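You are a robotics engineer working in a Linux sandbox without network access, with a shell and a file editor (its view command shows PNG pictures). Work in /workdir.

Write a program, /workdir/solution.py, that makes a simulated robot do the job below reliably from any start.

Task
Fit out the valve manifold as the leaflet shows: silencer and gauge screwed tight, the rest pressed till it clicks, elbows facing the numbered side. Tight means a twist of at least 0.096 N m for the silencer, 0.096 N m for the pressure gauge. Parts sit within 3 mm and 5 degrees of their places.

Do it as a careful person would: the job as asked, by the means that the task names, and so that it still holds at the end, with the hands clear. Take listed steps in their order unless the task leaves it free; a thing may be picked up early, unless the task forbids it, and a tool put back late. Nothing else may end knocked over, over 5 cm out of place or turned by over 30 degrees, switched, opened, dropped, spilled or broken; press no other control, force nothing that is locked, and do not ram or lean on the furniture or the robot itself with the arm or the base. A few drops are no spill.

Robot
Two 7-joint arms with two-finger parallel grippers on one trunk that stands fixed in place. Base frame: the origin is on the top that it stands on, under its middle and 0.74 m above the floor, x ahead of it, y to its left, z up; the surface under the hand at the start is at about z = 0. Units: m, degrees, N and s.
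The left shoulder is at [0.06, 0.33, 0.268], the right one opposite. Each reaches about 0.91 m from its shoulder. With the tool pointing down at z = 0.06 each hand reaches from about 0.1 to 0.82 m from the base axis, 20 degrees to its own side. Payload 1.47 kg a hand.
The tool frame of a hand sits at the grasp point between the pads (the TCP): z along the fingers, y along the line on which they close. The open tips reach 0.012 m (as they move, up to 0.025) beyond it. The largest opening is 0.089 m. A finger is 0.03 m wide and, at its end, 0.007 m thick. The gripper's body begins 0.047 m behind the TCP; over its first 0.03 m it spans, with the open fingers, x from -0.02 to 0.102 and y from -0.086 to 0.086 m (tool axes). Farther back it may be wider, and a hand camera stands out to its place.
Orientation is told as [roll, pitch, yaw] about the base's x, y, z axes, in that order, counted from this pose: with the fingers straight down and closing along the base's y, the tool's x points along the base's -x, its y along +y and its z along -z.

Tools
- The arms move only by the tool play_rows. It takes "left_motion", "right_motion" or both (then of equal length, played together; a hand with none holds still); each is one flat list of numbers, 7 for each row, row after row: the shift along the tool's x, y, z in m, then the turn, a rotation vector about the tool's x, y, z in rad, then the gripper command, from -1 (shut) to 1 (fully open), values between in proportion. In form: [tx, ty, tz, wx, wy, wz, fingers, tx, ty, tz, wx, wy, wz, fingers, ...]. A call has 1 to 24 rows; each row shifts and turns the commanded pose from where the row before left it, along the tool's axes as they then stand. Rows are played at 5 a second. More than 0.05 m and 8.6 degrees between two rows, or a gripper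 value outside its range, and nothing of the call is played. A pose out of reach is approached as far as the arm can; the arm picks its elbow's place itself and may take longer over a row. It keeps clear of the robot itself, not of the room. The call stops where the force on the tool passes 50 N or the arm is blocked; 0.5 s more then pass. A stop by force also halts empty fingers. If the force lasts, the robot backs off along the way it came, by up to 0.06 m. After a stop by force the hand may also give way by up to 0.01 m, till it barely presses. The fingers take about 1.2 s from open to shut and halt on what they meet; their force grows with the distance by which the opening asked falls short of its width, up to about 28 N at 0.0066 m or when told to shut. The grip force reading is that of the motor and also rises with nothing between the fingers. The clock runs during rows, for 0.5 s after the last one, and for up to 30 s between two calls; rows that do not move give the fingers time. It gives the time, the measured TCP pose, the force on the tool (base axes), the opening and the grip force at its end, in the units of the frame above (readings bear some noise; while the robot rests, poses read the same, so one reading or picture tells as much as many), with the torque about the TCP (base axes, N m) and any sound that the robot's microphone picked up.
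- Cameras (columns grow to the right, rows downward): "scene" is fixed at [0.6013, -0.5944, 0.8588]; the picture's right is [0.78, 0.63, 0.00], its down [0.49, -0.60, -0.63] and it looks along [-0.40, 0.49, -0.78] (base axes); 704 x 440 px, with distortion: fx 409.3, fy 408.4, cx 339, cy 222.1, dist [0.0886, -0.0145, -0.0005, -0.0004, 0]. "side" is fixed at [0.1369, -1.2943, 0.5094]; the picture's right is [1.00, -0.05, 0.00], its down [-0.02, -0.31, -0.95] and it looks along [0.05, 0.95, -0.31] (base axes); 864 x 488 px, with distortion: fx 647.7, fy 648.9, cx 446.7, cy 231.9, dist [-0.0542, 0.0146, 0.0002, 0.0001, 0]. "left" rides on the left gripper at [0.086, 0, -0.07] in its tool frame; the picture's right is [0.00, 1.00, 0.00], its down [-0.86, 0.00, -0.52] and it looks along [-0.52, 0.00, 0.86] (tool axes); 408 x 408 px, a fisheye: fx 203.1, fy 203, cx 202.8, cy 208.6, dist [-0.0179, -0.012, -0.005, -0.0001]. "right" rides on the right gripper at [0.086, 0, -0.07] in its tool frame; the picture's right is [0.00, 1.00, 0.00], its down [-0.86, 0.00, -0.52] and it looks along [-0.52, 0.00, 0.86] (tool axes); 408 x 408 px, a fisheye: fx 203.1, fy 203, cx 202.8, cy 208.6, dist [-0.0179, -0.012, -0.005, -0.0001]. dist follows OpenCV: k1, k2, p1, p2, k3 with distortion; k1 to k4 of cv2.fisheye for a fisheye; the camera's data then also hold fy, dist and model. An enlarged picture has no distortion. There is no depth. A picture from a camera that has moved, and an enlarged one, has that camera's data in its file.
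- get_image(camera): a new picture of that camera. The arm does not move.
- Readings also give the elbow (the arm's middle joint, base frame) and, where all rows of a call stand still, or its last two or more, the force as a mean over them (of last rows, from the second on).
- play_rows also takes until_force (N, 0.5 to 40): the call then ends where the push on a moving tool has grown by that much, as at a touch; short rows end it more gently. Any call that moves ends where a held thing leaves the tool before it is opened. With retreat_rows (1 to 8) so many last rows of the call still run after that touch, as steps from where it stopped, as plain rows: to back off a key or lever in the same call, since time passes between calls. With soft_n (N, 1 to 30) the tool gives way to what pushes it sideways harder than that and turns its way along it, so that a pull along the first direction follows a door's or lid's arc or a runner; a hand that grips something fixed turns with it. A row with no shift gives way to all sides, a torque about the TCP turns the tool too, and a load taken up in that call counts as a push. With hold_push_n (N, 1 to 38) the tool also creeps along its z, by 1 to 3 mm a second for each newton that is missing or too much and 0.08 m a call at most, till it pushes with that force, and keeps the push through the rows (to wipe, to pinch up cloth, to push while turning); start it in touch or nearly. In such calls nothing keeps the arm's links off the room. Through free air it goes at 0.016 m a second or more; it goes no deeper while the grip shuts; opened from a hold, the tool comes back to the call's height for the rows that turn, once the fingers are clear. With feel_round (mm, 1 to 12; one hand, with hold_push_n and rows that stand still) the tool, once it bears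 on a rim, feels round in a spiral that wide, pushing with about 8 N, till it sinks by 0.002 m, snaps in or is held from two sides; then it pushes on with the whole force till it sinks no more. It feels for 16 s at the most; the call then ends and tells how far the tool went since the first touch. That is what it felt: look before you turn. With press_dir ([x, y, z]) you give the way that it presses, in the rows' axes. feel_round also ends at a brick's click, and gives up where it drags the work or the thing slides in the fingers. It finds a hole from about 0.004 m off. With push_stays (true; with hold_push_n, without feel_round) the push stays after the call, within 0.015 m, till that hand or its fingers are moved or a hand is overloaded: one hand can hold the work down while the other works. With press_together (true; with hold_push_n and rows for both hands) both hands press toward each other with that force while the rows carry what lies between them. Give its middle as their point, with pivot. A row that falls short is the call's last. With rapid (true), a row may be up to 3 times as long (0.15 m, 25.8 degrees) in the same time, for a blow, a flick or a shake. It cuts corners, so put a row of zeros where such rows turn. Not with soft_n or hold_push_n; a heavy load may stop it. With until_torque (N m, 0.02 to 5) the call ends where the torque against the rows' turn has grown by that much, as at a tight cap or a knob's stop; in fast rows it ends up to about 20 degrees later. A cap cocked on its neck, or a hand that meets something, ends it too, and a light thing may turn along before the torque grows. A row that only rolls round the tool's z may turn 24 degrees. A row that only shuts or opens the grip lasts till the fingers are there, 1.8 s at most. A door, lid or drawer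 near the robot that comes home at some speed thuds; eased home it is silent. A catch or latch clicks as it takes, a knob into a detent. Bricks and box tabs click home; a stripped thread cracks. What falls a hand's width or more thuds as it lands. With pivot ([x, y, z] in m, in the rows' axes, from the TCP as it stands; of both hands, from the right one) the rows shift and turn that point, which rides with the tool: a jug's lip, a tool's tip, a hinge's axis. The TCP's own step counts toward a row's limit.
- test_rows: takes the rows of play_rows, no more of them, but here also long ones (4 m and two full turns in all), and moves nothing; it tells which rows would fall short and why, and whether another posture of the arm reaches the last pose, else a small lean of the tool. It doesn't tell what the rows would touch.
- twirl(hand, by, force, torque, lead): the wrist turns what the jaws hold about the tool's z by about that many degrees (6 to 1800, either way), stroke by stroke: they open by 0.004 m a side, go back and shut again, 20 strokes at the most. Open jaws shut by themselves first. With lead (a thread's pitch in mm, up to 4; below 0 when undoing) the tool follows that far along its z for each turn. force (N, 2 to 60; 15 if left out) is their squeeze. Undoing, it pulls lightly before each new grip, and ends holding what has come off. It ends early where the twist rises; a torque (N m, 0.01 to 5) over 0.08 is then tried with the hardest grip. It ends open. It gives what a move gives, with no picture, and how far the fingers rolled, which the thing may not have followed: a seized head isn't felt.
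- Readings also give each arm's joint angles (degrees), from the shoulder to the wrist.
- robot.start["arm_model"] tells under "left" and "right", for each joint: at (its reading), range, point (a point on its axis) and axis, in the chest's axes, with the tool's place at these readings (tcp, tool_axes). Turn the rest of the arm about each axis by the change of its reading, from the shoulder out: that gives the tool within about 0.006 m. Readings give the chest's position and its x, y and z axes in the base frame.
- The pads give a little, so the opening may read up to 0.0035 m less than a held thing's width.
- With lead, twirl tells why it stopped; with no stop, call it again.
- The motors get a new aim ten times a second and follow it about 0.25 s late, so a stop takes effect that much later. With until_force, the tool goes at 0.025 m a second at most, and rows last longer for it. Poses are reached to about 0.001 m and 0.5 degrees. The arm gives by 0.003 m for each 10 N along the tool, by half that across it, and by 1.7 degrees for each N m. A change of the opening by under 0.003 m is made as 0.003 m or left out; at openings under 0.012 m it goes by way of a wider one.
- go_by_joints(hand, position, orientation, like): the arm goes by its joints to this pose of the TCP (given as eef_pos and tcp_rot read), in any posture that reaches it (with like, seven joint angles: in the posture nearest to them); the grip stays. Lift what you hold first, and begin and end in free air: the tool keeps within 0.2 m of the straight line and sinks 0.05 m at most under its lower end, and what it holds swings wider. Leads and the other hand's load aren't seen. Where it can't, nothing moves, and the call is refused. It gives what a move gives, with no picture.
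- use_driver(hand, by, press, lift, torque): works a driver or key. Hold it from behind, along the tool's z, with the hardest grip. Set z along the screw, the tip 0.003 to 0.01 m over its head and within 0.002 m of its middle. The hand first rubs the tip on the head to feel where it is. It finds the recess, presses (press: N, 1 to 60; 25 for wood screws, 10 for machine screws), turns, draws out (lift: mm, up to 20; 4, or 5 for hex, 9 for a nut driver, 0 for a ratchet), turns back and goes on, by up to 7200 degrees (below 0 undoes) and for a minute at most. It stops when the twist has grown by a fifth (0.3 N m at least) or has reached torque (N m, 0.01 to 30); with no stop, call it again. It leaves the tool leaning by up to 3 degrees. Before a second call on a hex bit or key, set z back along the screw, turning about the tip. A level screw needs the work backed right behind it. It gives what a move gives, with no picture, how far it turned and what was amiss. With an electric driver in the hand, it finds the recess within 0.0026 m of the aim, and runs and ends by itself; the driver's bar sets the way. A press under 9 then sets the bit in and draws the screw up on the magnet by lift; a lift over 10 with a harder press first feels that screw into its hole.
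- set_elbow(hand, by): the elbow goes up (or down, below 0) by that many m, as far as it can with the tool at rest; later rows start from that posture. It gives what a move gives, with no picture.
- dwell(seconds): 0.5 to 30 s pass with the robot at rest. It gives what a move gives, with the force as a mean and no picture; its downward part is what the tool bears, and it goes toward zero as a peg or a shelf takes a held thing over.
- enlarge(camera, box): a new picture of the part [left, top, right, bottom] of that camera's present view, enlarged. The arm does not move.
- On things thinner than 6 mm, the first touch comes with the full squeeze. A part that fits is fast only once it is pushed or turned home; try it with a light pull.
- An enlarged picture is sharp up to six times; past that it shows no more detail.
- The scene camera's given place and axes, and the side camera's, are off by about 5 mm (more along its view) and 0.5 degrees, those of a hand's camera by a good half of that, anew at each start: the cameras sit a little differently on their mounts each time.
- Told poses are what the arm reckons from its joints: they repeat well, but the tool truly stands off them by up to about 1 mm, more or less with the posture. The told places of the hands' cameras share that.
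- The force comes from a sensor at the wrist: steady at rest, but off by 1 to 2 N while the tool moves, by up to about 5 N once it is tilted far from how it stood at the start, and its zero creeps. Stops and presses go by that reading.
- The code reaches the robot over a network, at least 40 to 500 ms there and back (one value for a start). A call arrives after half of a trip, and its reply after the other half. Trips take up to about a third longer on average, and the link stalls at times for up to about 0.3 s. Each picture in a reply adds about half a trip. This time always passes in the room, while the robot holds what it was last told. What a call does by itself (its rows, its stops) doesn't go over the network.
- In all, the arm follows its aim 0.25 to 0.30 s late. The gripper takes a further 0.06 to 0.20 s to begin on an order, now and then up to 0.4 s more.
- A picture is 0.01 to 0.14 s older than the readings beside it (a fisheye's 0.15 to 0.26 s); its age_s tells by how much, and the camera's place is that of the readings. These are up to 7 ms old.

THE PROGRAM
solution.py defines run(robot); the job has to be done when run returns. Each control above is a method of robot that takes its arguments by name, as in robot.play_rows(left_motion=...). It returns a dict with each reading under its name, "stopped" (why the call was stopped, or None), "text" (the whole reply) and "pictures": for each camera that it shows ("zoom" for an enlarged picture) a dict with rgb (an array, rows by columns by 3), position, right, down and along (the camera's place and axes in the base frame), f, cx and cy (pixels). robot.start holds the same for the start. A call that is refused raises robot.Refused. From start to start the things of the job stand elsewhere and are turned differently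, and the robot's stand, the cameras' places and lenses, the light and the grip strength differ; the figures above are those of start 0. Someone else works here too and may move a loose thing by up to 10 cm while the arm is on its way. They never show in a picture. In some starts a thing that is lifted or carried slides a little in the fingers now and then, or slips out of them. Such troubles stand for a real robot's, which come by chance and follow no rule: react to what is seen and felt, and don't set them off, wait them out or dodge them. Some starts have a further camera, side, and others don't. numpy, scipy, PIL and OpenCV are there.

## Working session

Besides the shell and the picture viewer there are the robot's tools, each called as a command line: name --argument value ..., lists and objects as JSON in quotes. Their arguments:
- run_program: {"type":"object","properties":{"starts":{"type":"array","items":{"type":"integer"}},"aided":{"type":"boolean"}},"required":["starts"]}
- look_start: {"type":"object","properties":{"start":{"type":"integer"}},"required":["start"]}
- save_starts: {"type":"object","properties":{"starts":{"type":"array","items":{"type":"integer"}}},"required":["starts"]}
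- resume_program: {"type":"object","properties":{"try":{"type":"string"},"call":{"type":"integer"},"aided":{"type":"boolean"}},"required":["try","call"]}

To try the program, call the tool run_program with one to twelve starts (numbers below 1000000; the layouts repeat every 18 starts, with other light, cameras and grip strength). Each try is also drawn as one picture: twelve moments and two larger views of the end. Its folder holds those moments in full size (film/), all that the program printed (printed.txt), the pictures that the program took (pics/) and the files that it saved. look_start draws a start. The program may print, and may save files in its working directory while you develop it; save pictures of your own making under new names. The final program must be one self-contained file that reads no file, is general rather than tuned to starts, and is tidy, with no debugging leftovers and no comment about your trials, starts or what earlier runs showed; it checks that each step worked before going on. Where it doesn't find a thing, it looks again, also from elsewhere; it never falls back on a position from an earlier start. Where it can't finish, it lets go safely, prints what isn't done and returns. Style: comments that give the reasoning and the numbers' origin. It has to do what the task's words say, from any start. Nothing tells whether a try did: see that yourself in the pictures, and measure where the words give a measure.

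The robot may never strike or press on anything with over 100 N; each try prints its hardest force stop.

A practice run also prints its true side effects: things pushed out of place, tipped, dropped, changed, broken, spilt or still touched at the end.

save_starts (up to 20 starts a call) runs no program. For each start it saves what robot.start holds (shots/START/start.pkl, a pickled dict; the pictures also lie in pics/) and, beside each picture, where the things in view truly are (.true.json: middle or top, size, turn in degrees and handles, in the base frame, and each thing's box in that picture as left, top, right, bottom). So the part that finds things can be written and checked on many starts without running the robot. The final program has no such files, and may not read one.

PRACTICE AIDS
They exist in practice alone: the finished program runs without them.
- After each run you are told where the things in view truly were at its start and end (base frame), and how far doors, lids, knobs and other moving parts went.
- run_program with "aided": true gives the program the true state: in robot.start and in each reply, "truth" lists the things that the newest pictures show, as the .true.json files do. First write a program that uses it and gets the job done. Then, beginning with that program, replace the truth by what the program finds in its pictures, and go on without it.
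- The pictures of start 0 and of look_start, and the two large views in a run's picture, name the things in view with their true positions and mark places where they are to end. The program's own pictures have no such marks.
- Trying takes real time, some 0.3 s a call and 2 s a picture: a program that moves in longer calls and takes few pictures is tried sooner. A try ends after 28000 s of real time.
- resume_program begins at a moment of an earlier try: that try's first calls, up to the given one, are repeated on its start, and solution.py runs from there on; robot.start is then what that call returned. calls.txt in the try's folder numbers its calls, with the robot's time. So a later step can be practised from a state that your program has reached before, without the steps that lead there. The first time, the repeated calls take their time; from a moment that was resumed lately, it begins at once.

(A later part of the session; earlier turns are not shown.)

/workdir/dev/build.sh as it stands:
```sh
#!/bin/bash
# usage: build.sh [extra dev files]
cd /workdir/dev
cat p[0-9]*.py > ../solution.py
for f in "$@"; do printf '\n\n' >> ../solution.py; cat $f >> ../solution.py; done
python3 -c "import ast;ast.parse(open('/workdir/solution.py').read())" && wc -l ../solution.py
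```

```bash
cd /workdir/dev; ./build.sh log.py; cat lib.py | head -40; ls ../shots; cat ../shots/3/pics/*scene.true.json | head -c 1500
```

```text
1752 ../solution.py
import glob,pickle,sys,time,json
src=''.join(open(f).read() for f in sorted(glob.glob('/workdir/dev/p[0-9]*.py')))
exec(compile(src,'sol','exec'))
def L(f): return pickle.load(open(f,'rb'))
def survey(s,run='*'):
    D=L(glob.glob(f'/workdir/runs/{run}_start{s}/survey.pkl')[-1]); st=D['start']
    eyes={h:Eye(st['pictures'][h],tool_pose(st[h+'_eef_pos'],st[h+'_tcp_rot'])) for h in HANDS}
    V={(v['h'],v['tag']):View(v['pic'],pose(v['pose'][1],v['pose'][0]),eyes[v['h']]) for v in D['views']}
    return D,eyes,V
PAL=np.array([[60,110,80],[0,0,0],[255,255,255],[255,0,0],[0,255,0],[0,0,255],[255,180,0]],np.float32)
def overlay(view,solids,T,screens=(),k=2,im=None,reach=3):
    if im is None: im=cv2.resize(np.clip(255*(view.rgb/255)**0.75,0,255).astype(np.uint8),None,fx=k,fy=k,interpolation=cv2.INTER_CUBIC)
    P,N,C=rims(view,solids,T,screens)
    if len(P):
        uv=view.pixels(P,T); off,st=edges(view,uv,N,C,reach)
        for a,o,s in zip(uv,off,st):
            cv2.circle(im,tuple(((a+0.5)*k-0.5).round().astype(int).tolist()),1,(255,255,0) if abs(o)<1.5 and s>0.1 else (255,0,255),-1)
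    return im
def sheet(ims,cols,f='/tmp/a.png',scale=1):
    h=max(i.shape[0] for i in ims); w=max(i.shape[1] for i in ims); n=-(-len(ims)//cols)
    W=np.zeros((h*n,w*cols,3),np.uint8)
    for k,i in enumerate(ims): W[k//cols*h:k//cols*h+i.shape[0],k%cols*w:k%cols*w+i.shape[1]]=i
    cv2.imwrite(f,cv2.resize(W,None,fx=scale,fy=scale,interpolation=cv2.INTER_AREA)[...,::-1])
KIND={k.name:k for k,_,_ in STEPS}
def logged(run):
    D=L(glob.glob(f'/workdir/runs/{run}*/log.pkl')[-1]); st=D['start']
    eyes={h:Eye(st['pictures'][h],tool_pose(st[h+'_eef_pos'],st[h+'_tcp_rot'])) for h in HANDS} if 'left' in st['pictures'] and 'right' in st['pictures'] else None
    for h,e in eyes.items(): e.mount=D['mounts'][h]; e.mat=D['mats'][h]
    for v in D['views']: v['view']=View(v['pic'],v['tool'],eyes[v['h']])
    return D,{v['n']:v for v in D['views']}
def show(v,k=1): return cv2.resize(np.clip(255*(v.rgb/255)**0.75,0,255).astype(np.uint8),None,fx=k,fy=k,interpolation=cv2.INTER_CUBIC)
def bench_of(D,v):
    B=Bench([Arm(D['start'],h).shoulder for h in HANDS]); B.manifold=v['manifold']
    lay_out(B,[Chart(w['view'],WIDEST) for w in D['views'][:10] if w['who']=='survey' and w['pic'].get('model')=='fisheye'])
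    B.fitted=[Thing(KIND[n],T) for n,T in v['fitted']]; B.loose=[Thing(KIND[n],T,d,s) for n,T,d,s in v['loose']]
    return B
def classmap(v):
    c=v.classes(v.smooth)[...,:7]; return (c@PAL/np.maximum(c.sum(-1,keepdims=True),1)).astype(np.uint8)
def cached(s,W={}):
    if not W: W.update(L('/tmp/worlds.pkl'))
0
1
10
11
12
13
14
15
16
17
2
3
4
5
6
7
8
9
{"time_s": 0.0, "things": [{"name": "solenoid valve", "centre": [0.281, 0.38, 0.01], "size": [0.02, 0.072, 0.046], "yaw": -40.0, "tilt": 90, "foot_top_z": [0.0, 0.02], "box": [346, 135, 361, 155]}, {"name": "solenoid valve", "centre": [0.428, 0.268, 0.01], "size": [0.02, 0.072, 0.046], "yaw": -174.0, "tilt": 90, "foot_top_z": [0.0, 0.02], "box": [382, 161, 403, 181]}, {"name": "solenoid valve", "centre": [0.422, 0.046, 0.01], "size": [0.02, 0.072, 0.046], "yaw": 174.0, "tilt": 90, "foot_top_z": [0.0, 0.02], "box": [378, 210, 406, 235]}, {"name": "blanking plate", "centre": [0.309, 0.242, 0.009], "size": [0.02, 0.072, 0.018], "yaw": -163.0, "tilt": 0, "foot_top_z": [0.0, 0.018], "box": [352, 163, 363, 183]}, {"name": "solenoid valve", "centre": [0.161, 0.158, 0.01], "size": [0.02, 0.072, 0.046], "yaw": -138.0, "tilt": 90, "foot_top_z": [0.0, 0.02], "box": [290, 180, 319, 197]}, {"name": "elbow fitting", "centre": [0.529, -0.316, 0.007], "size": [0.014, 0.029, 0.042], "yaw": -150.0, "tilt": 90, "foot_top_z": [0.0, 0.014], "box": [429, 347, 451, 368]}, {"name": "elbow fitting", "centre": [0.459, -0.365, 0.007], "size": [0.014, 0.029, 0.042], "yaw": -80.0, "tilt": 90, "foot_top_z": [0.0, 0.014], "box": [395, 366, 417, 383]}, {"name": "elbow fitting", "centre": [0.163, -0.14, 0.007], "size": [0.014, 0.029, 0.042], "yaw": 119.0, "tilt": 90, "foot_top_z": [0.0, 0.014], "box": [274, 263, 292, 277]}, {"name": "elbow fitting", "centre":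 [0.463, -0.253, 0.007], "size": [0.014, 0.029, 0.
```

run_program --starts '[93,94,95,96,99,100,103,106]'

```text
start 93: the program ran to its end; ended at 1633 s after 608 calls; force stops 0; side effects: none; picture: runs/033_start93/film.png
truly, at the start (base frame, m): solenoid valve middle [0.281, 0.38, 0.01], turned -40.0 degrees; solenoid valve middle [0.428, 0.268, 0.01], turned -174.0 degrees; solenoid valve middle [0.422, 0.047, 0.01], turned 174.0 degrees; blanking plate middle [0.309, 0.242, 0.009], turned -163.0 degrees; solenoid valve middle [0.161, 0.158, 0.01], turned -138.0 degrees; elbow fitting middle [0.529, -0.316, 0.007], turned -150.0 degrees; elbow fitting middle [0.459, -0.365, 0.007], turned -80.0 degrees; elbow fitting middle [0.163, -0.14, 0.007], turned 119.0 degrees; elbow fitting middle [0.463, -0.253, 0.007], turned 66.0 degrees; port stopper middle [0.466, -0.11, 0.007], turned -133.0 degrees; pressure gauge middle [0.383, -0.225, 0.02], turned -82.0 degrees; silencer middle [0.459, -0.028, 0.008], turned -68.0 degrees; leaflet middle [0.627, 0.023, 0.133], turned -85.0 degrees
truly, at the end (base frame, m): solenoid valve middle [0.32, -0.02, 0.055], turned -90.0 degrees; solenoid valve middle [0.32, 0.025, 0.055], turned -90.0 degrees; solenoid valve middle [0.32, 0.07, 0.055], turned -90.0 degrees; blanking plate middle [0.32, -0.065, 0.041], turned -90.0 degrees; solenoid valve middle [0.32, -0.11, 0.055], turned -90.0 degrees; elbow fitting middle [0.248, -0.02, 0.044], turned -90.0 degrees; elbow fitting middle [0.247, 0.07, 0.044], turned -90.0 degrees; elbow fitting middle [0.247, 0.025, 0.044], turned -90.0 degrees; elbow fitting middle [0.248, -0.11, 0.044], turned -90.0 degrees; port stopper middle [0.255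, -0.065, 0.04], turned -90.0 degrees; pressure gauge middle [0.3, 0.128, 0.044], turned -75.0 degrees; silencer middle [0.3, -0.168, 0.046], turned 121.0 degrees; undrilled tube middle [0.39, 1.0, 0.03], turned -90.0 degrees; undrilled tube middle [0.45, 1.0, 0.03], turned -90.0 degrees
#194 green valve at station 5: go_by_joints was refused: it found no way there; nothing moved
#511 silencer in the right-hand hole: the silencer is no longer in the left hand
#608 All parts are fitted.
#608 cpu 168

start 94: the program ran to its end; ended at 1516 s after 557 calls; force stops 0; side effects: none; picture: runs/033_start94/film.png
truly, at the start (base frame, m): solenoid valve middle [0.41, 0.163, 0.01], turned 150.0 degrees; solenoid valve middle [0.427, -0.029, 0.01], turned -26.0 degrees; solenoid valve middle [0.148, 0.19, 0.01], turned -126.0 degrees; blanking plate middle [0.324, 0.102, 0.009], turned -124.0 degrees; solenoid valve middle [0.195, -0.119, 0.01], turned -113.0 degrees; elbow fitting middle [0.429, -0.618, 0.007], turned -163.0 degrees; elbow fitting middle [0.44, -0.389, 0.007], turned -138.0 degrees; elbow fitting middle [0.153, -0.527, 0.007], turned -96.0 degrees; elbow fitting middle [0.188, -0.377, 0.007], turned -48.0 degrees; port stopper middle [0.429, -0.188, 0.007], turned 17.0 degrees; pressure gauge middle [0.397, -0.313, 0.02], turned 119.0 degrees; silencer middle [0.19, -0.567, 0.008], turned -103.0 degrees; leaflet middle [0.616, -0.241, 0.133], turned -101.0 degrees
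truly, at the end (base frame, m): solenoid valve middle [0.32, -0.17, 0.055], turned -90.0 degrees; solenoid valve middle [0.32, -0.125, 0.055], turned -90.0 degrees; solenoid valve middle [0.32, -0.08, 0.055], turned -90.0 degrees; blanking plate middle [0.32, -0.215, 0.041], turned -90.0 degrees; solenoid valve middle [0.32, -0.26, 0.055], turned -90.0 degrees; elbow fitting middle [0.247, -0.17, 0.044], turned -90.0 degrees; elbow fitting middle [0.247, -0.08, 0.044], turned -90.0 degrees; elbow fitting middle [0.248, -0.26, 0.044], turned -89.0 degrees; elbow fitting middle [0.247, -0.125, 0.044], turned -90.0 degrees; port stopper middle [0.255, -0.215, 0.04], turned -91.0 degrees; pressure gauge middle [0.3, -0.022, 0.044], turned 113.0 degrees; silencer middle [0.3, -0.318, 0.046], turned -171.0 degrees; undrilled tube middle [0.39, 0.85, 0.03], turned -90.0 degrees; undrilled tube middle [0.45, 0.85, 0.03], turned -90.0 degrees
#91 red valve at station 2: the red valve is no longer in the right hand
#557 All parts are fitted.
#557 cpu 117

start 95: the program ran to its end; ended at 2253 s after 869 calls; force stops 0; side effects: none; picture: runs/033_start95/film.png
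truly, at the start (base frame, m): solenoid valve middle [0.125, 0.188, 0.01], turned 88.0 degrees; solenoid valve middle [0.173, 0.298, 0.01], turned 138.0 degrees; solenoid valve middle [0.114, 0.459, 0.01], turned -87.0 degrees; blanking plate middle [0.229, 0.418, 0.009], turned -130.0 degrees; solenoid valve middle [0.422, 0.191, 0.01], turned 93.0 degrees; elbow fitting middle [0.194, -0.001, 0.007], turned 155.0 degrees; elbow fitting middle [0.181, -0.145, 0.007], turned -50.0 degrees; elbow fitting middle [0.239, -0.254, 0.007], turned 150.0 degrees; elbow fitting middle [0.442, -0.236, 0.007], turned -138.0 degrees; port stopper middle [0.397, 0.049, 0.007], turned -174.0 degrees; pressure gauge middle [0.359, -0.179, 0.02], turned 24.0 degrees; silencer middle [0.398, -0.016, 0.008], turned -60.0 degrees; leaflet middle [0.634, 0.011, 0.133], turned -78.0 degrees
truly, at the end (base frame, m): solenoid valve middle [0.32, 0.03, 0.055], turned -90.0 degrees; solenoid valve middle [0.32, 0.075, 0.055], turned -90.0 degrees; solenoid valve middle [0.32, 0.12, 0.055], turned -90.0 degrees; blanking plate middle [0.32, -0.015, 0.041], turned -90.0 degrees; solenoid valve middle [0.32, -0.06, 0.055], turned -90.0 degrees; elbow fitting middle [0.248, 0.03, 0.044], turned -90.0 degrees; elbow fitting middle [0.247, 0.075, 0.044], turned -90.0 degrees; elbow fitting middle [0.248, 0.12, 0.044], turned -90.0 degrees; elbow fitting middle [0.247, -0.06, 0.044], turned -90.0 degrees; port stopper middle [0.255, -0.015, 0.04], turned -80.0 degrees; pressure gauge middle [0.3, 0.178, 0.044], turned 31.0 degrees; silencer middle [0.3, -0.118, 0.046], turned -169.0 degrees; undrilled tube middle [0.39, 1.05, 0.03], turned -90.0 degrees; undrilled tube middle [0.45, 1.05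, 0.03], turned -90.0 degrees
#56 blue valve at station 1: the blue valve is no longer in the left hand
#92 blue valve at station 1: the blue valve is no longer in the left hand
#172 red valve at station 2: the red valve is no longer in the right hand
#206 red valve at station 2: the right hand does not get to [0.23 0.33 0.08]
#366 green valve at station 5: the green valve is no longer in the left hand
#462 blanking plate at station 4: the blanking plate is not where it was
#534 blanking plate at station 4: the blanking plate is no longer in the left hand
#869 All parts are fitted.
#869 cpu 334

start 96: the program ran to its end; ended at 2190 s after 903 calls; force stops 0; side effects: none; picture: runs/033_start96/film.png
truly, at the start (base frame, m): solenoid valve middle [0.386, 0.095, 0.01], turned 147.0 degrees; solenoid valve middle [0.251, 0.275, 0.01], turned -161.0 degrees; solenoid valve middle [0.467, 0.024, 0.01], turned -153.0 degrees; blanking plate middle [0.429, 0.303, 0.009], turned -83.0 degrees; solenoid valve middle [0.41, 0.425, 0.01], turned 66.0 degrees; elbow fitting middle [0.498, -0.127, 0.007], turned 90.0 degrees; elbow fitting middle [0.421, -0.165, 0.007], turned -117.0 degrees; elbow fitting middle [0.365, -0.567, 0.007], turned 114.0 degrees; elbow fitting middle [0.11, -0.215, 0.007], turned -146.0 degrees; port stopper middle [0.453, -0.267, 0.007], turned 30.0 degrees; pressure gauge middle [0.24, -0.421, 0.02], turned 24.0 degrees; silencer middle [0.246, -0.482, 0.008], turned -154.0 degrees; leaflet middle [0.648, -0.052, 0.133], turned -94.0 degrees
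truly, at the end (base frame, m): solenoid valve middle [0.32, -0.07, 0.055], turned -90.0 degrees; solenoid valve middle [0.32, -0.025, 0.055], turned -90.0 degrees; solenoid valve middle [0.32, 0.02, 0.055], turned -90.0 degrees; blanking plate middle [0.32, -0.115, 0.041], turned -90.0 degrees; solenoid valve middle [0.32, -0.16, 0.055], turned -90.0 degrees; elbow fitting middle [0.248, -0.025, 0.044], turned -88.0 degrees; elbow fitting middle [0.248, -0.16, 0.044], turned -89.0 degrees; elbow fitting middle [0.248, -0.07, 0.044], turned -90.0 degrees; elbow fitting middle [0.247, 0.02, 0.044], turned -90.0 degrees; port stopper middle [0.255, -0.115, 0.04], turned 34.0 degrees; pressure gauge middle [0.3, 0.078, 0.044], turned 31.0 degrees; silencer middle [0.3, -0.218, 0.046], turned -177.0 degrees; undrilled tube middle [0.39, 0.95, 0.03], turned -90.0 degrees; undrilled tube middle [0.45, 0.95, 0.03], turned -90.0 degrees
#41 blue valve at station 1: the blue valve is no longer in the left hand
#114 red valve at station 2: the red valve is no longer in the right hand
#186 blue valve at station 3: the blue valve is no longer in the left hand
#287 green valve at station 5: the green valve is no longer in the right hand
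#364 blanking plate at station 4: the blanking plate is not where it was
#628 stopper in port 4: the stopper is no longer in the right hand
#680 stopper in port 4: the stopper is no longer in the right hand
#735 stopper in port 4: the stopper is no longer in the right hand
#903 All parts are fitted.
#903 cpu 264

start 99: the program ran to its end; ended at 1536 s after 561 calls; force stops 0; side effects: none; picture: runs/033_start99/film.png
truly, at the start (base frame, m): solenoid valve middle [0.366, 0.327, 0.01], turned 122.0 degrees; solenoid valve middle [0.466, 0.22, 0.01], turned 2.0 degrees; solenoid valve middle [0.459, 0.398, 0.01], turned -105.0 degrees; blanking plate middle [0.32, 0.458, 0.009], turned -111.0 degrees; solenoid valve middle [0.421, 0.058, 0.01], turned 79.0 degrees; elbow fitting middle [0.43, -0.031, 0.007], turned 129.0 degrees; elbow fitting middle [0.188, -0.085, 0.007], turned -2.0 degrees; elbow fitting middle [0.456, -0.126, 0.007], turned 79.0 degrees; elbow fitting middle [0.314, -0.181, 0.007], turned -100.0 degrees; port stopper middle [0.293, -0.451, 0.007], turned 33.0 degrees; pressure gauge middle [0.428, -0.399, 0.02], turned -88.0 degrees; silencer middle [0.386, -0.172, 0.008], turned -133.0 degrees; leaflet middle [0.646, -0.065, 0.133], turned -99.0 degrees; bench bin middle [0.725, 0.54, 0.03], turned -87.0 degrees
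truly, at the end (base frame, m): solenoid valve middle [0.32, 0.12, 0.055], turned -90.0 degrees; solenoid valve middle [0.32, 0.074, 0.056], turned -90.0 degrees; solenoid valve middle [0.32, 0.03, 0.055], turned -90.0 degrees; blanking plate middle [0.32, -0.015, 0.041], turned -89.0 degrees; solenoid valve middle [0.32, -0.06, 0.056], turned -90.0 degrees; elbow fitting middle [0.247, 0.075, 0.044], turned -90.0 degrees; elbow fitting middle [0.247, 0.03, 0.044], turned -90.0 degrees; elbow fitting middle [0.248, -0.06, 0.044], turned -89.0 degrees; elbow fitting middle [0.247, 0.12, 0.044], turned -90.0 degrees; pressure gauge middle [0.3, 0.178, 0.044], turned -81.0 degrees; silencer middle [0.3, -0.118, 0.046], turned -178.0 degrees; undrilled tube middle [0.39, 1.05, 0.03], turned -90.0 degrees; undrilled tube middle [0.45, 1.05, 0.03], turned -90.0 degrees
#439 silencer in the right-hand hole: the fingers met something on their way to the silencer
#561 All parts are fitted.
#561 cpu 97

start 100: the program ran to its end; ended at 1526 s after 564 calls; force stops 0; side effects: none; picture: runs/033_start100/film.png
truly, at the start (base frame, m): solenoid valve middle [0.464, 0.15, 0.01], turned 113.0 degrees; solenoid valve middle [0.451, 0.339, 0.01], turned -136.0 degrees; solenoid valve middle [0.305, 0.511, 0.01], turned 165.0 degrees; blanking plate middle [0.152, 0.522, 0.009], turned -52.0 degrees; solenoid valve middle [0.428, 0.443, 0.01], turned 95.0 degrees; elbow fitting middle [0.494, -0.263, 0.007], turned 86.0 degrees; elbow fitting middle [0.374, -0.397, 0.007], turned 79.0 degrees; elbow fitting middle [0.13, -0.242, 0.007], turned -179.0 degrees; elbow fitting middle [0.461, -0.06, 0.007], turned 82.0 degrees; port stopper middle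 [0.131, -0.091, 0.007], turned 179.0 degrees; pressure gauge middle [0.416, -0.231, 0.02], turned 93.0 degrees; silencer middle [0.214, 0.023, 0.008], turned 41.0 degrees; leaflet middle [0.669, 0.17, 0.133], turned -90.0 degrees; supply carton middle [0.725, -0.38, 0.05], turned -94.0 degrees
truly, at the end (base frame, m): solenoid valve middle [0.32, 0.22, 0.055], turned -90.0 degrees; solenoid valve middle [0.32, 0.175, 0.056], turned -90.0 degrees; solenoid valve middle [0.32, 0.13, 0.055], turned -90.0 degrees; blanking plate middle [0.32, 0.085, 0.041], turned -90.0 degrees; solenoid valve middle [0.32, 0.04, 0.055], turned -90.0 degrees; elbow fitting middle [0.247, 0.13, 0.044], turned -90.0 degrees; elbow fitting middle [0.247, 0.22, 0.044], turned -90.0 degrees; elbow fitting middle [0.247, 0.04, 0.044], turned -89.0 degrees; elbow fitting middle [0.247, 0.175, 0.044], turned -90.0 degrees; port stopper middle [0.255, 0.085, 0.04], turned -58.0 degrees; pressure gauge middle [0.3, 0.278, 0.044], turned 109.0 degrees; silencer middle [0.3, -0.018, 0.046], turned -177.0 degrees; arbor flange middle [0.37, -0.985, 0.006], turned -90.0 degrees; arbor middle [0.37, -1.09, 0.099], turned -78.0 degrees
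#302 elbow in port 3: the elbow is no longer in the left hand
#564 All parts are fitted.
#564 cpu 127

start 103: the program ran to its end; ended at 1837 s after 690 calls; force stops 0; side effects: none; picture: runs/033_start103/film.png
truly, at the start (base frame, m): solenoid valve middle [0.172, 0.204, 0.01], turned 156.0 degrees; solenoid valve middle [0.433, 0.094, 0.01], turned 4.0 degrees; solenoid valve middle [0.199, 0.31, 0.01], turned 27.0 degrees; blanking plate middle [0.152, 0.515, 0.009], turned 32.0 degrees; solenoid valve middle [0.487, 0.303, 0.01], turned -36.0 degrees; elbow fitting middle [0.2, -0.029, 0.007], turned 68.0 degrees; elbow fitting middle [0.187, -0.215, 0.007], turned -106.0 degrees; elbow fitting middle [0.496, -0.287, 0.007], turned 173.0 degrees; elbow fitting middle [0.403, -0.502, 0.007], turned 151.0 degrees; port stopper middle [0.398, -0.032, 0.007], turned -170.0 degrees; pressure gauge middle [0.219, -0.379, 0.02], turned 8.0 degrees; silencer middle [0.445, -0.158, 0.008], turned -112.0 degrees; leaflet middle [0.65, -0.004, 0.133], turned -105.0 degrees
truly, at the end (base frame, m): solenoid valve middle [0.32, 0.12, 0.055], turned -90.0 degrees; solenoid valve middle [0.32, 0.075, 0.055], turned -90.0 degrees; solenoid valve middle [0.32, 0.03, 0.055], turned -90.0 degrees; blanking plate middle [0.32, -0.015, 0.041], turned -90.0 degrees; solenoid valve middle [0.32, -0.06, 0.055], turned -90.0 degrees; elbow fitting middle [0.247, 0.12, 0.044], turned -90.0 degrees; elbow fitting middle [0.247, 0.03, 0.044], turned -90.0 degrees; elbow fitting middle [0.248, -0.06, 0.044], turned -89.0 degrees; elbow fitting middle [0.247, 0.075, 0.044], turned -90.0 degrees; port stopper middle [0.255, -0.015, 0.04], turned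 -124.0 degrees; pressure gauge middle [0.3, 0.178, 0.044], turned 13.0 degrees; silencer middle [0.3, -0.118, 0.046], turned 176.0 degrees; undrilled tube middle [0.39, 1.05, 0.03], turned -90.0 degrees; undrilled tube middle [0.45, 1.05, 0.03], turned -90.0 degrees
#35 blue valve at station 1: the right hand does not get to [0.2  0.32 0.08]
#240 blanking plate at station 4: the blanking plate is no longer in the left hand
#393 elbow in port 3: the elbow is no longer in the left hand
#592 silencer in the right-hand hole: the silencer sits askew in the fingers
#690 All parts are fitted.
#690 cpu 262

start 106: the program ran to its end; ended at 1588 s after 640 calls; force stops 1, the hardest at 50 N; side effects: none; picture: runs/033_start106/film.png
truly, at the start (base frame, m): solenoid valve middle [0.346, 0.363, 0.01], turned -1.0 degrees; solenoid valve middle [0.273, 0.484, 0.01], turned -51.0 degrees; solenoid valve middle [0.422, 0.047, 0.01], turned 47.0 degrees; blanking plate middle [0.455, 0.487, 0.009], turned -88.0 degrees; solenoid valve middle [0.528, 0.368, 0.01], turned -176.0 degrees; elbow fitting middle [0.398, -0.089, 0.007], turned -65.0 degrees; elbow fitting middle [0.467, -0.349, 0.007], turned 118.0 degrees; elbow fitting middle [0.183, -0.415, 0.007], turned -102.0 degrees; elbow fitting middle [0.138, -0.093, 0.007], turned 2.0 degrees; port stopper middle [0.174, -0.49, 0.007], turned 71.0 degrees; pressure gauge middle [0.212, -0.35, 0.02], turned 55.0 degrees; silencer middle [0.454, -0.081, 0.008], turned -74.0 degrees; leaflet middle [0.676, 0.043, 0.133], turned -96.0 degrees
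truly, at the end (base frame, m): solenoid valve middle [0.32, 0.12, 0.055], turned -90.0 degrees; solenoid valve middle [0.32, 0.075, 0.055], turned -90.0 degrees; solenoid valve middle [0.32, 0.03, 0.055], turned -90.0 degrees; blanking plate middle [0.32, -0.015, 0.041], turned -90.0 degrees; solenoid valve middle [0.32, -0.06, 0.055], turned -90.0 degrees; elbow fitting middle [0.247, 0.075, 0.044], turned -90.0 degrees; elbow fitting middle [0.248, -0.06, 0.044], turned -90.0 degrees; elbow fitting middle [0.247, 0.12, 0.044], turned -90.0 degrees; elbow fitting middle [0.247, 0.03, 0.044], turned -90.0 degrees; port stopper middle [0.255, -0.015, 0.04], turned -75.0 degrees; pressure gauge middle [0.3, 0.178, 0.044], turned 63.0 degrees; silencer middle [0.3, -0.118, 0.046], turned -178.0 degrees; undrilled tube middle [0.39, 1.05, 0.03], turned -90.0 degrees; undrilled tube middle [0.45, 1.05, 0.03], turned -90.0 degrees
#85 red valve at station 2: the red valve is no longer in the left hand
#238 green valve at station 5: the green valve is no longer in the right hand
#640 All parts are fitted.
#640 cpu 168
```

```bash
cd /workdir; for s in 99 106 93; do echo == $s; cat runs/033_start$s/trace.txt | cut -c1-700; done
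```

```text
== 99
#26 SURVEY blu0.7 gre0.7 sil0.7 elb0.8 elb0.5 elb0.5 red0.8 blu0.7 bla0.6 gau0.6 elb0.6 sto0.8 #30 look l blu 365.8,327.2,9.7 0.59 w72.0/72.0 pass 0.93 -0.2,-1.1,-1.3 1d held 0.85 -1.1,-0.0,-0.5 1d #57 seat -1.1,0.3 8:5.8 18:2.4 [#62 snap] 24:-1.1 ok r t=180
#70 look l red 465.8,219.4,9.7 0.73 w72.0/72.0 pass 0.88 -0.8,-0.3,-1.3 1d held 0.84 -2.0,-0.1,-1.0 1d #98 seat -0.9,0.8 8:6.2 10F:2.6 [#104 snap] 18:-0.1 ok r t=290
#111 look l blu 459.5,398.8,9.6 0.73 w72.0/72.0 pass 0.87 -0.2,-0.4,-1.1 1d held 0.76 -1.2,-0.1,-0.8 0d #135 seat -0.8,0.5 8:4.5 18:2.4 [#141 snap] 24:-1.0 ok r t=383
#149 look l gre 420.9,57.3,9.7 0.71 w45.9/46.1 ASIDE #164 look l gre 439.9,60.1,9.6 0.70 w72.0/72.0 pass 0.95 -0.9,-0.9,-0.6 2d [#184 row 13 (row 13: the arm would meet the robot's body; short by 0.012 m and 8.0 degrees)] held 0.74 -0.5,-0.0,-0.5 0d #187 seat -0.4,0.1 8:6.1 10F:5.2 18:2.3 [#194 snap] 24:-0.2 ok r t=522
#201 look l bla 319.4,458.7,9.0 0.69 w20.1/20.0 held 0.82 -0.3,-0.3,-0.5 0d #213 seat -0.3,-0.4 8:0.3 [#218 snap] 18:-0.6 ok l t=570
#228 look r elb 314.1,-180.2,7.0 0.66 w42.0/42.0 ASIDE #242 look r elb 460.7,-300.0,7.0 0.52 w8.1/8.0 pass 0.66 0.2,0.2,-0.2 2d held 0.72 0.7,-0.2,-0.5 0d #267 seat -0.6,-0.1 8:1.3 18:1.2 [#273 snap] 24:0.0 ok l t=692
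#279 look r elb 429.6,-31.7,7.1 0.48 w8.1/8.0 pass 0.80 0.3,0.2,-0.6 1d held 0.72 0.5,-0.1,-0.8 0d #299 seat -0.9,-0.2 8:1.5 18:1.3 [#305 snap] 24:0.1 ok l t=770
#313 look r elb 187.1,-84.2,7.0 0.46 w8.1/8.0 pass 0.78 0.2,0.2,-0.1 1d held 0.72 0.4,-0.2,-0.2 1d #336 seat -0.4,0.0 8:1.4 18:1.2 [#340 snap] 24:-0.1 ok l t=855
#347 look r elb 455.5,-126.6,7.0 0.48 w28.8/28.8 ASIDE #363 look r elb 460.0,-120.5,7.0 0.56 w8.1/8.0 pass 0.67 0.1,0.6,0.3 1d held 0.72 -0.2,-0.3,-0.2 1d #381 seat -0.3,-0.2 8:1.3 18:1.1 [#387 snap] 24:-0.0 ok l t=970
#394 look r sto 293.2,-451.5,7.4 0.76 w8.1/8.0 pass 0.77 -0.6,0.6,-0.3 0d held 0.77 -0.9,-0.1,0.0 1d #419 seat -0.1,-0.2 8:13.9 10F:1.0 18:0.7 [#426 snap] 24:-3.2 ok l t=1058
#434 look r sil 385.8,-171.7,9.7 0.74
#439 silencer in the right-hand hole: the fingers met something on their way to the silencer
#468 SURVEY gau0.2 sil0.9 gau0.6 #471 look r sil 386.0,-172.1,9.7 0.67 w19.2/16.8 ASIDE #487 look r sil 440.5,-162.1,9.7 0.69 w19.5/18.5 pass 0.85 -0.0,1.1,1.0 2d held 0.88 -0.1,-0.2,-0.2 1d #512 seat -0.2,-0.4 8:8.4 10F:3.8 3:3.8 [#521 the twist at the wrist rose to the torque asked for 1073.0] ok l t=1351
#531 look r gau None #534 look r gau 427.8,-399.3,19.7 0.51 w39.9/40.0 held 0.64 -1.1,-0.1,-0.7 2d #542 seat -0.4,0.4 8:6.9 10F:3.8 3:3.8 [#553 1020.0] [#554 the twist at the wrist rose to the torque asked for 40.0] ok r t=1523
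#561 All parts are fitted.
#561 cpu 97
== 106
#26 SURVEY blu0.3 blu0.6 sil0.8 elb0.6 red0.7 gre0.7 blu0.7 bla0.5 gau0.2 elb0.5 gau0.6 elb0.5 sto0.7 elb0.5 #31 look l blu 346.8,362.6,9.7 0.76 w46.1/46.1 ASIDE #43 look l blu 418.7,400.7,9.6 0.71 w72.0/72.0 pass 0.90 0.1,0.5,-1.0 1d held 0.79 -0.2,-0.0,-0.5 0d #69 seat -0.5,0.0 8:5.8 18:2.0 [#73 the force on the tool passed its limit at 50 N (the readings are from  snap] 24:-0.8 ok r t=180
#79 look l red 272.4,484.3,9.6 0.78 w72.0/72.0 [#85 the held thing left the tool]
#85 red valve at station 2: the red valve is no longer in the left hand
#108 SURVEY red0.6 blu0.8 sil0.9 elb0.6 elb0.6 gre0.8 bla0.5 gau0.1 gau0.6 elb0.6 sto0.7 elb0.6 #113 look l red 549.7,152.0,9.8 0.59 w72.0/72.2 ASIDE #127 look l red 479.3,161.2,9.6 0.75 w72.4/72.0 pass 0.90 -0.1,0.3,-1.5 1d held 0.87 -1.0,-0.0,-0.5 0d #153 seat -0.5,-0.4 8:4.3 18:1.8 [#157 snap] 24:-1.5 ok r t=385
#165 look l blu 421.9,46.6,9.7 0.74 w46.1/46.2 ASIDE #179 look l blu 439.6,40.8,9.6 0.82 w72.0/72.0 pass 0.95 0.2,0.2,-2.1 1d held 0.80 -0.8,-0.0,-0.4 1d #203 seat -0.4,0.0 8:5.9 18:2.0 [#208 snap] 24:-1.8 ok r t=496
#215 look l gre 528.8,368.7,9.7 0.74 w72.0/72.0 pass 0.95 0.2,0.1,-2.2 0d [#238 the held thing left the tool row 12 (row 12: the arm would meet the robot's body; short by 0.004 m and 2.0 degrees)]
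#238 green valve at station 5: the green valve is no longer in the right hand
#265 SURVEY gre0.7 elb0.4 sil0.9 elb0.5 elb0.5 sto0.4 bla0.5 gau0.2 gau0.6 elb0.5 sto0.8 elb0.5 #267 look r gre 191.9,-63.1,9.7 0.71 w72.0/72.2 ASIDE #287 look l gre 160.6,20.9,9.7 0.66 w72.0/72.0 pass 0.92 0.2,0.5,-1.8 1d [#309 row 13 (row 13: the arm would meet the robot's body; short by 0.012 m and 7.0 degrees)] held 0.82 -1.1,-0.1,-0.8 2d #313 seat -0.3,-0.3 8:4.1 18:1.3 [#319 snap] 24:-2.4 ok r t=748
#326 look l bla 454.2,487.5,9.0 0.69 w20.0/20.0 held 0.77 -0.7,0.3,-1.1 1d #336 seat -0.1,0.4 8:6.0 10F:0.6 [#342 snap] 18:-0.9 ok l t=792
#349 look r elb 183.4,-415.2,7.0 0.54 w28.8/28.8 ASIDE #366 look r elb 259.7,-480.9,7.0 0.51 w7.9/8.0 pass 0.65 0.2,0.4,0.1 2d held 0.71 -1.0,0.1,1.2 1d #388 seat 0.0,-0.0 8:1.4 18:1.2 [#393 snap] 24:-0.5 ok l t=908
#398 look l elb 398.8,-89.0,7.0 0.49 #403 look r elb 398.0,-89.7,7.0 0.49 w28.8/28.8 ASIDE #423 look r elb 459.5,-159.5,7.0 0.54 w7.9/8.0 pass 0.64 0.3,-0.5,0.4 2d held 0.76 -0.1,0.2,0.3 0d #445 seat -0.1,-0.2 8:1.4 18:1.2 [#451 snap] 24:0.2 ok l t=1042
#459 look r elb 119.4,-76.4,7.0 0.54 w7.9/8.0 pass 0.64 0.3,0.1,1.0 1d held 0.75 -0.4,-0.0,-0.3 1d #482 seat -0.4,-0.0 8:0.8 18:0.6 [#486 snap] 24:-0.3 ok l t=1128
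#493 look r elb 467.0,-349.6,7.0 0.46 w7.9/8.0 pass 0.64 0.3,-0.8,-0.7 1d held 0.65 -0.3,0.1,0.9 1d #516 seat 0.2,0.1 8:1.6 18:1.3 [#520 snap] 24:-0.2 ok l t=1204
#527 look r sto 173.8,-489.8,7.4 0.67 w14.0/14.8 ASIDE #543 look r sto 282.9,-478.7,7.4 0.78 w7.9/8.0 pass 0.82 -0.0,-0.9,0.0 1d held 0.61 0.5,0.2,-0.2 0d #564 seat 0.1,-0.3 8:0.9 18:0.8 [#568 snap] 24:-1.1 ok l t=1305
#576 look r sil 454.4,-80.9,9.7 0.63 w19.6/18.5 pass 0.82 0.2,-0.7,0.9 2d held 0.90 -0.3,-0.1,0.0 1d #598 seat -0.8,-0.2 8:4.9 3:4.9 [#608 the twist at the wrist rose to the torque asked for 1072.0] ok l t=1453
#613 look l gau 211.8,-350.3,19.7 0.59 w39.2/40.0 held 0.58 -0.8,0.1,0.6 2d #623 seat -0.1,-0.4 8:4.1 3:4.1 [#633 the twist at the wrist rose to the torque asked for 1053.0] ok l t=1576
#640 All parts are fitted.
#640 cpu 168
== 93
#29 SURVEY red0.8 gre0.7 blu0.8 gau0.6 sil0.9 sto0.8 elb0.5 blu0.8 bla0.5 gau0.3 elb0.6 elb0.4 elb0.5 #34 look l blu 423.1,46.9,9.6 0.79 w72.0/72.0 pass 0.79 -0.8,-1.4,-0.8 1d held 0.80 -1.4,0.0,-1.6 1d #64 seat -1.3,-0.5 8:4.4 18:2.4 [#68 snap] 24:-1.6 ok r t=176
#77 look l red 428.6,268.3,9.6 0.78 w72.0/72.0 pass 0.85 -0.3,-0.9,-2.2 2d held 0.76 -0.6,0.0,-1.3 1d #106 seat -1.1,-0.8 8:5.2 18:2.5 [#112 snap] 24:-1.2 ok r t=274
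#119 look l blu 280.1,380.0,9.7 0.76 w72.0/72.0 pass 0.81 -0.6,-0.9,-1.9 2d held 0.77 -0.6,0.1,-0.7 1d #145 seat -1.1,-0.7 8:5.1 18:2.7 [#149 snap] 24:-1.2 ok r t=363
#155 look r gre 160.8,158.1,9.8 0.52 w46.1/46.0 ASIDE #170 look r gre 158.9,160.3,9.6 0.75 w72.0/72.0 pass 0.93 -0.7,-0.7,-0.7 1d
#194 green valve at station 5: go_by_joints was refused: it found no way there; nothing moved
#222 SURVEY bla0.3 bla0.5 gau0.5 sil0.8 sto0.8 elb0.6 elb0.2 sto0.2 gre0.6 elb0.3 gau0.1 elb0.5 elb0.6 elb0.6 #226 look l gre 411.4,379.6,22.8 0.53 w20.0/20.0 held 0.78 -0.1,-0.0,-2.0 1d #239 seat -1.0,-0.7 8:5.7 18:2.8 [#245 snap] 24:-1.3 ok l t=582
#251 look l bla 309.2,242.6,9.0 0.74 w20.0/20.0 held 0.75 -0.8,0.1,-1.1 1d #261 seat -1.0,-0.4 8:0.4 [#264 snap] 18:-0.8 ok l t=634
#271 look r elb 458.5,-365.5,7.0 0.50 w28.8/28.8 ASIDE #284 look r elb 459.2,-378.8,7.0 0.48 w8.0/8.0 pass 0.67 0.2,0.5,-0.1 0d held 0.68 0.5,-0.0,-0.1 1d #306 seat -1.4,-0.8 8:1.5 18:1.3 [#312 snap] 24:0.1 ok l t=759
#318 look r elb 162.9,-140.8,7.1 0.42 w8.0/8.0 pass 0.68 0.0,-0.1,1.0 0d held 0.74 -0.3,-0.0,-1.0 0d #346 seat -1.2,-0.5 8:1.6 18:1.5 [#352 snap] 24:0.4 ok l t=856
#358 look r elb 529.4,-316.0,7.0 0.44 w8.0/8.0 pass 0.69 0.3,0.1,0.1 1d held 0.75 0.3,0.0,-0.9 0d #382 seat -1.2,-0.7 8:1.4 18:1.2 [#386 snap] 24:0.2 ok l t=945
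#392 look r elb 461.9,-253.1,7.1 0.51 w8.0/8.0 pass 0.35 0.0,1.0,-0.2 1d held 0.74 -0.2,0.1,-0.5 1d #416 seat -1.2,-0.9 8:1.5 18:1.3 [#421 snap] 24:0.5 ok l t=1037
#429 look r sto 466.4,-108.7,7.4 0.76 #435 look l sto 466.9,-109.2,7.4 0.77 w8.0/8.0 pass 0.81 -0.6,-0.6,-1.5 0d held 0.71 0.3,-0.1,-0.0 0d #460 seat -1.1,-0.6 8:1.2 18:0.9 [#466 snap] 24:-2.6 ok r t=1153
#471 look r sil 458.9,-27.8,9.6 0.71 w44.0/43.8 ASIDE #485 look r sil 461.1,-19.7,9.7 0.69 w19.5/18.5 pass 0.83 -0.1,-0.6,-0.4 4d [#511 the held thing left the tool]
#511 silencer in the right-hand hole: the silencer is no longer in the left hand
#537 SURVEY gau0.6 sil0.8 gau0.1 #541 look r sil 277.9,337.1,9.6 0.63 w19.2/18.5 pass 0.86 -0.4,0.8,0.0 2d held 0.86 0.2,0.1,-0.4 1d #564 seat -1.0,-0.6 8:4.6 3:4.6 [#574 931.0] [#575 the twist at the wrist rose to the torque asked for 137.0] ok l t=1478
#582 look r gau 382.8,-224.7,19.7 0.54 w39.7/40.0 held 0.62 -2.0,-0.1,-1.0 2d #591 seat -1.3,-0.2 8:3.8 3:3.8 [#600 980.0] [#601 the twist at the wrist rose to the torque asked for 75.0] ok r t=1620
#608 All parts are fitted.
#608 cpu 168
```

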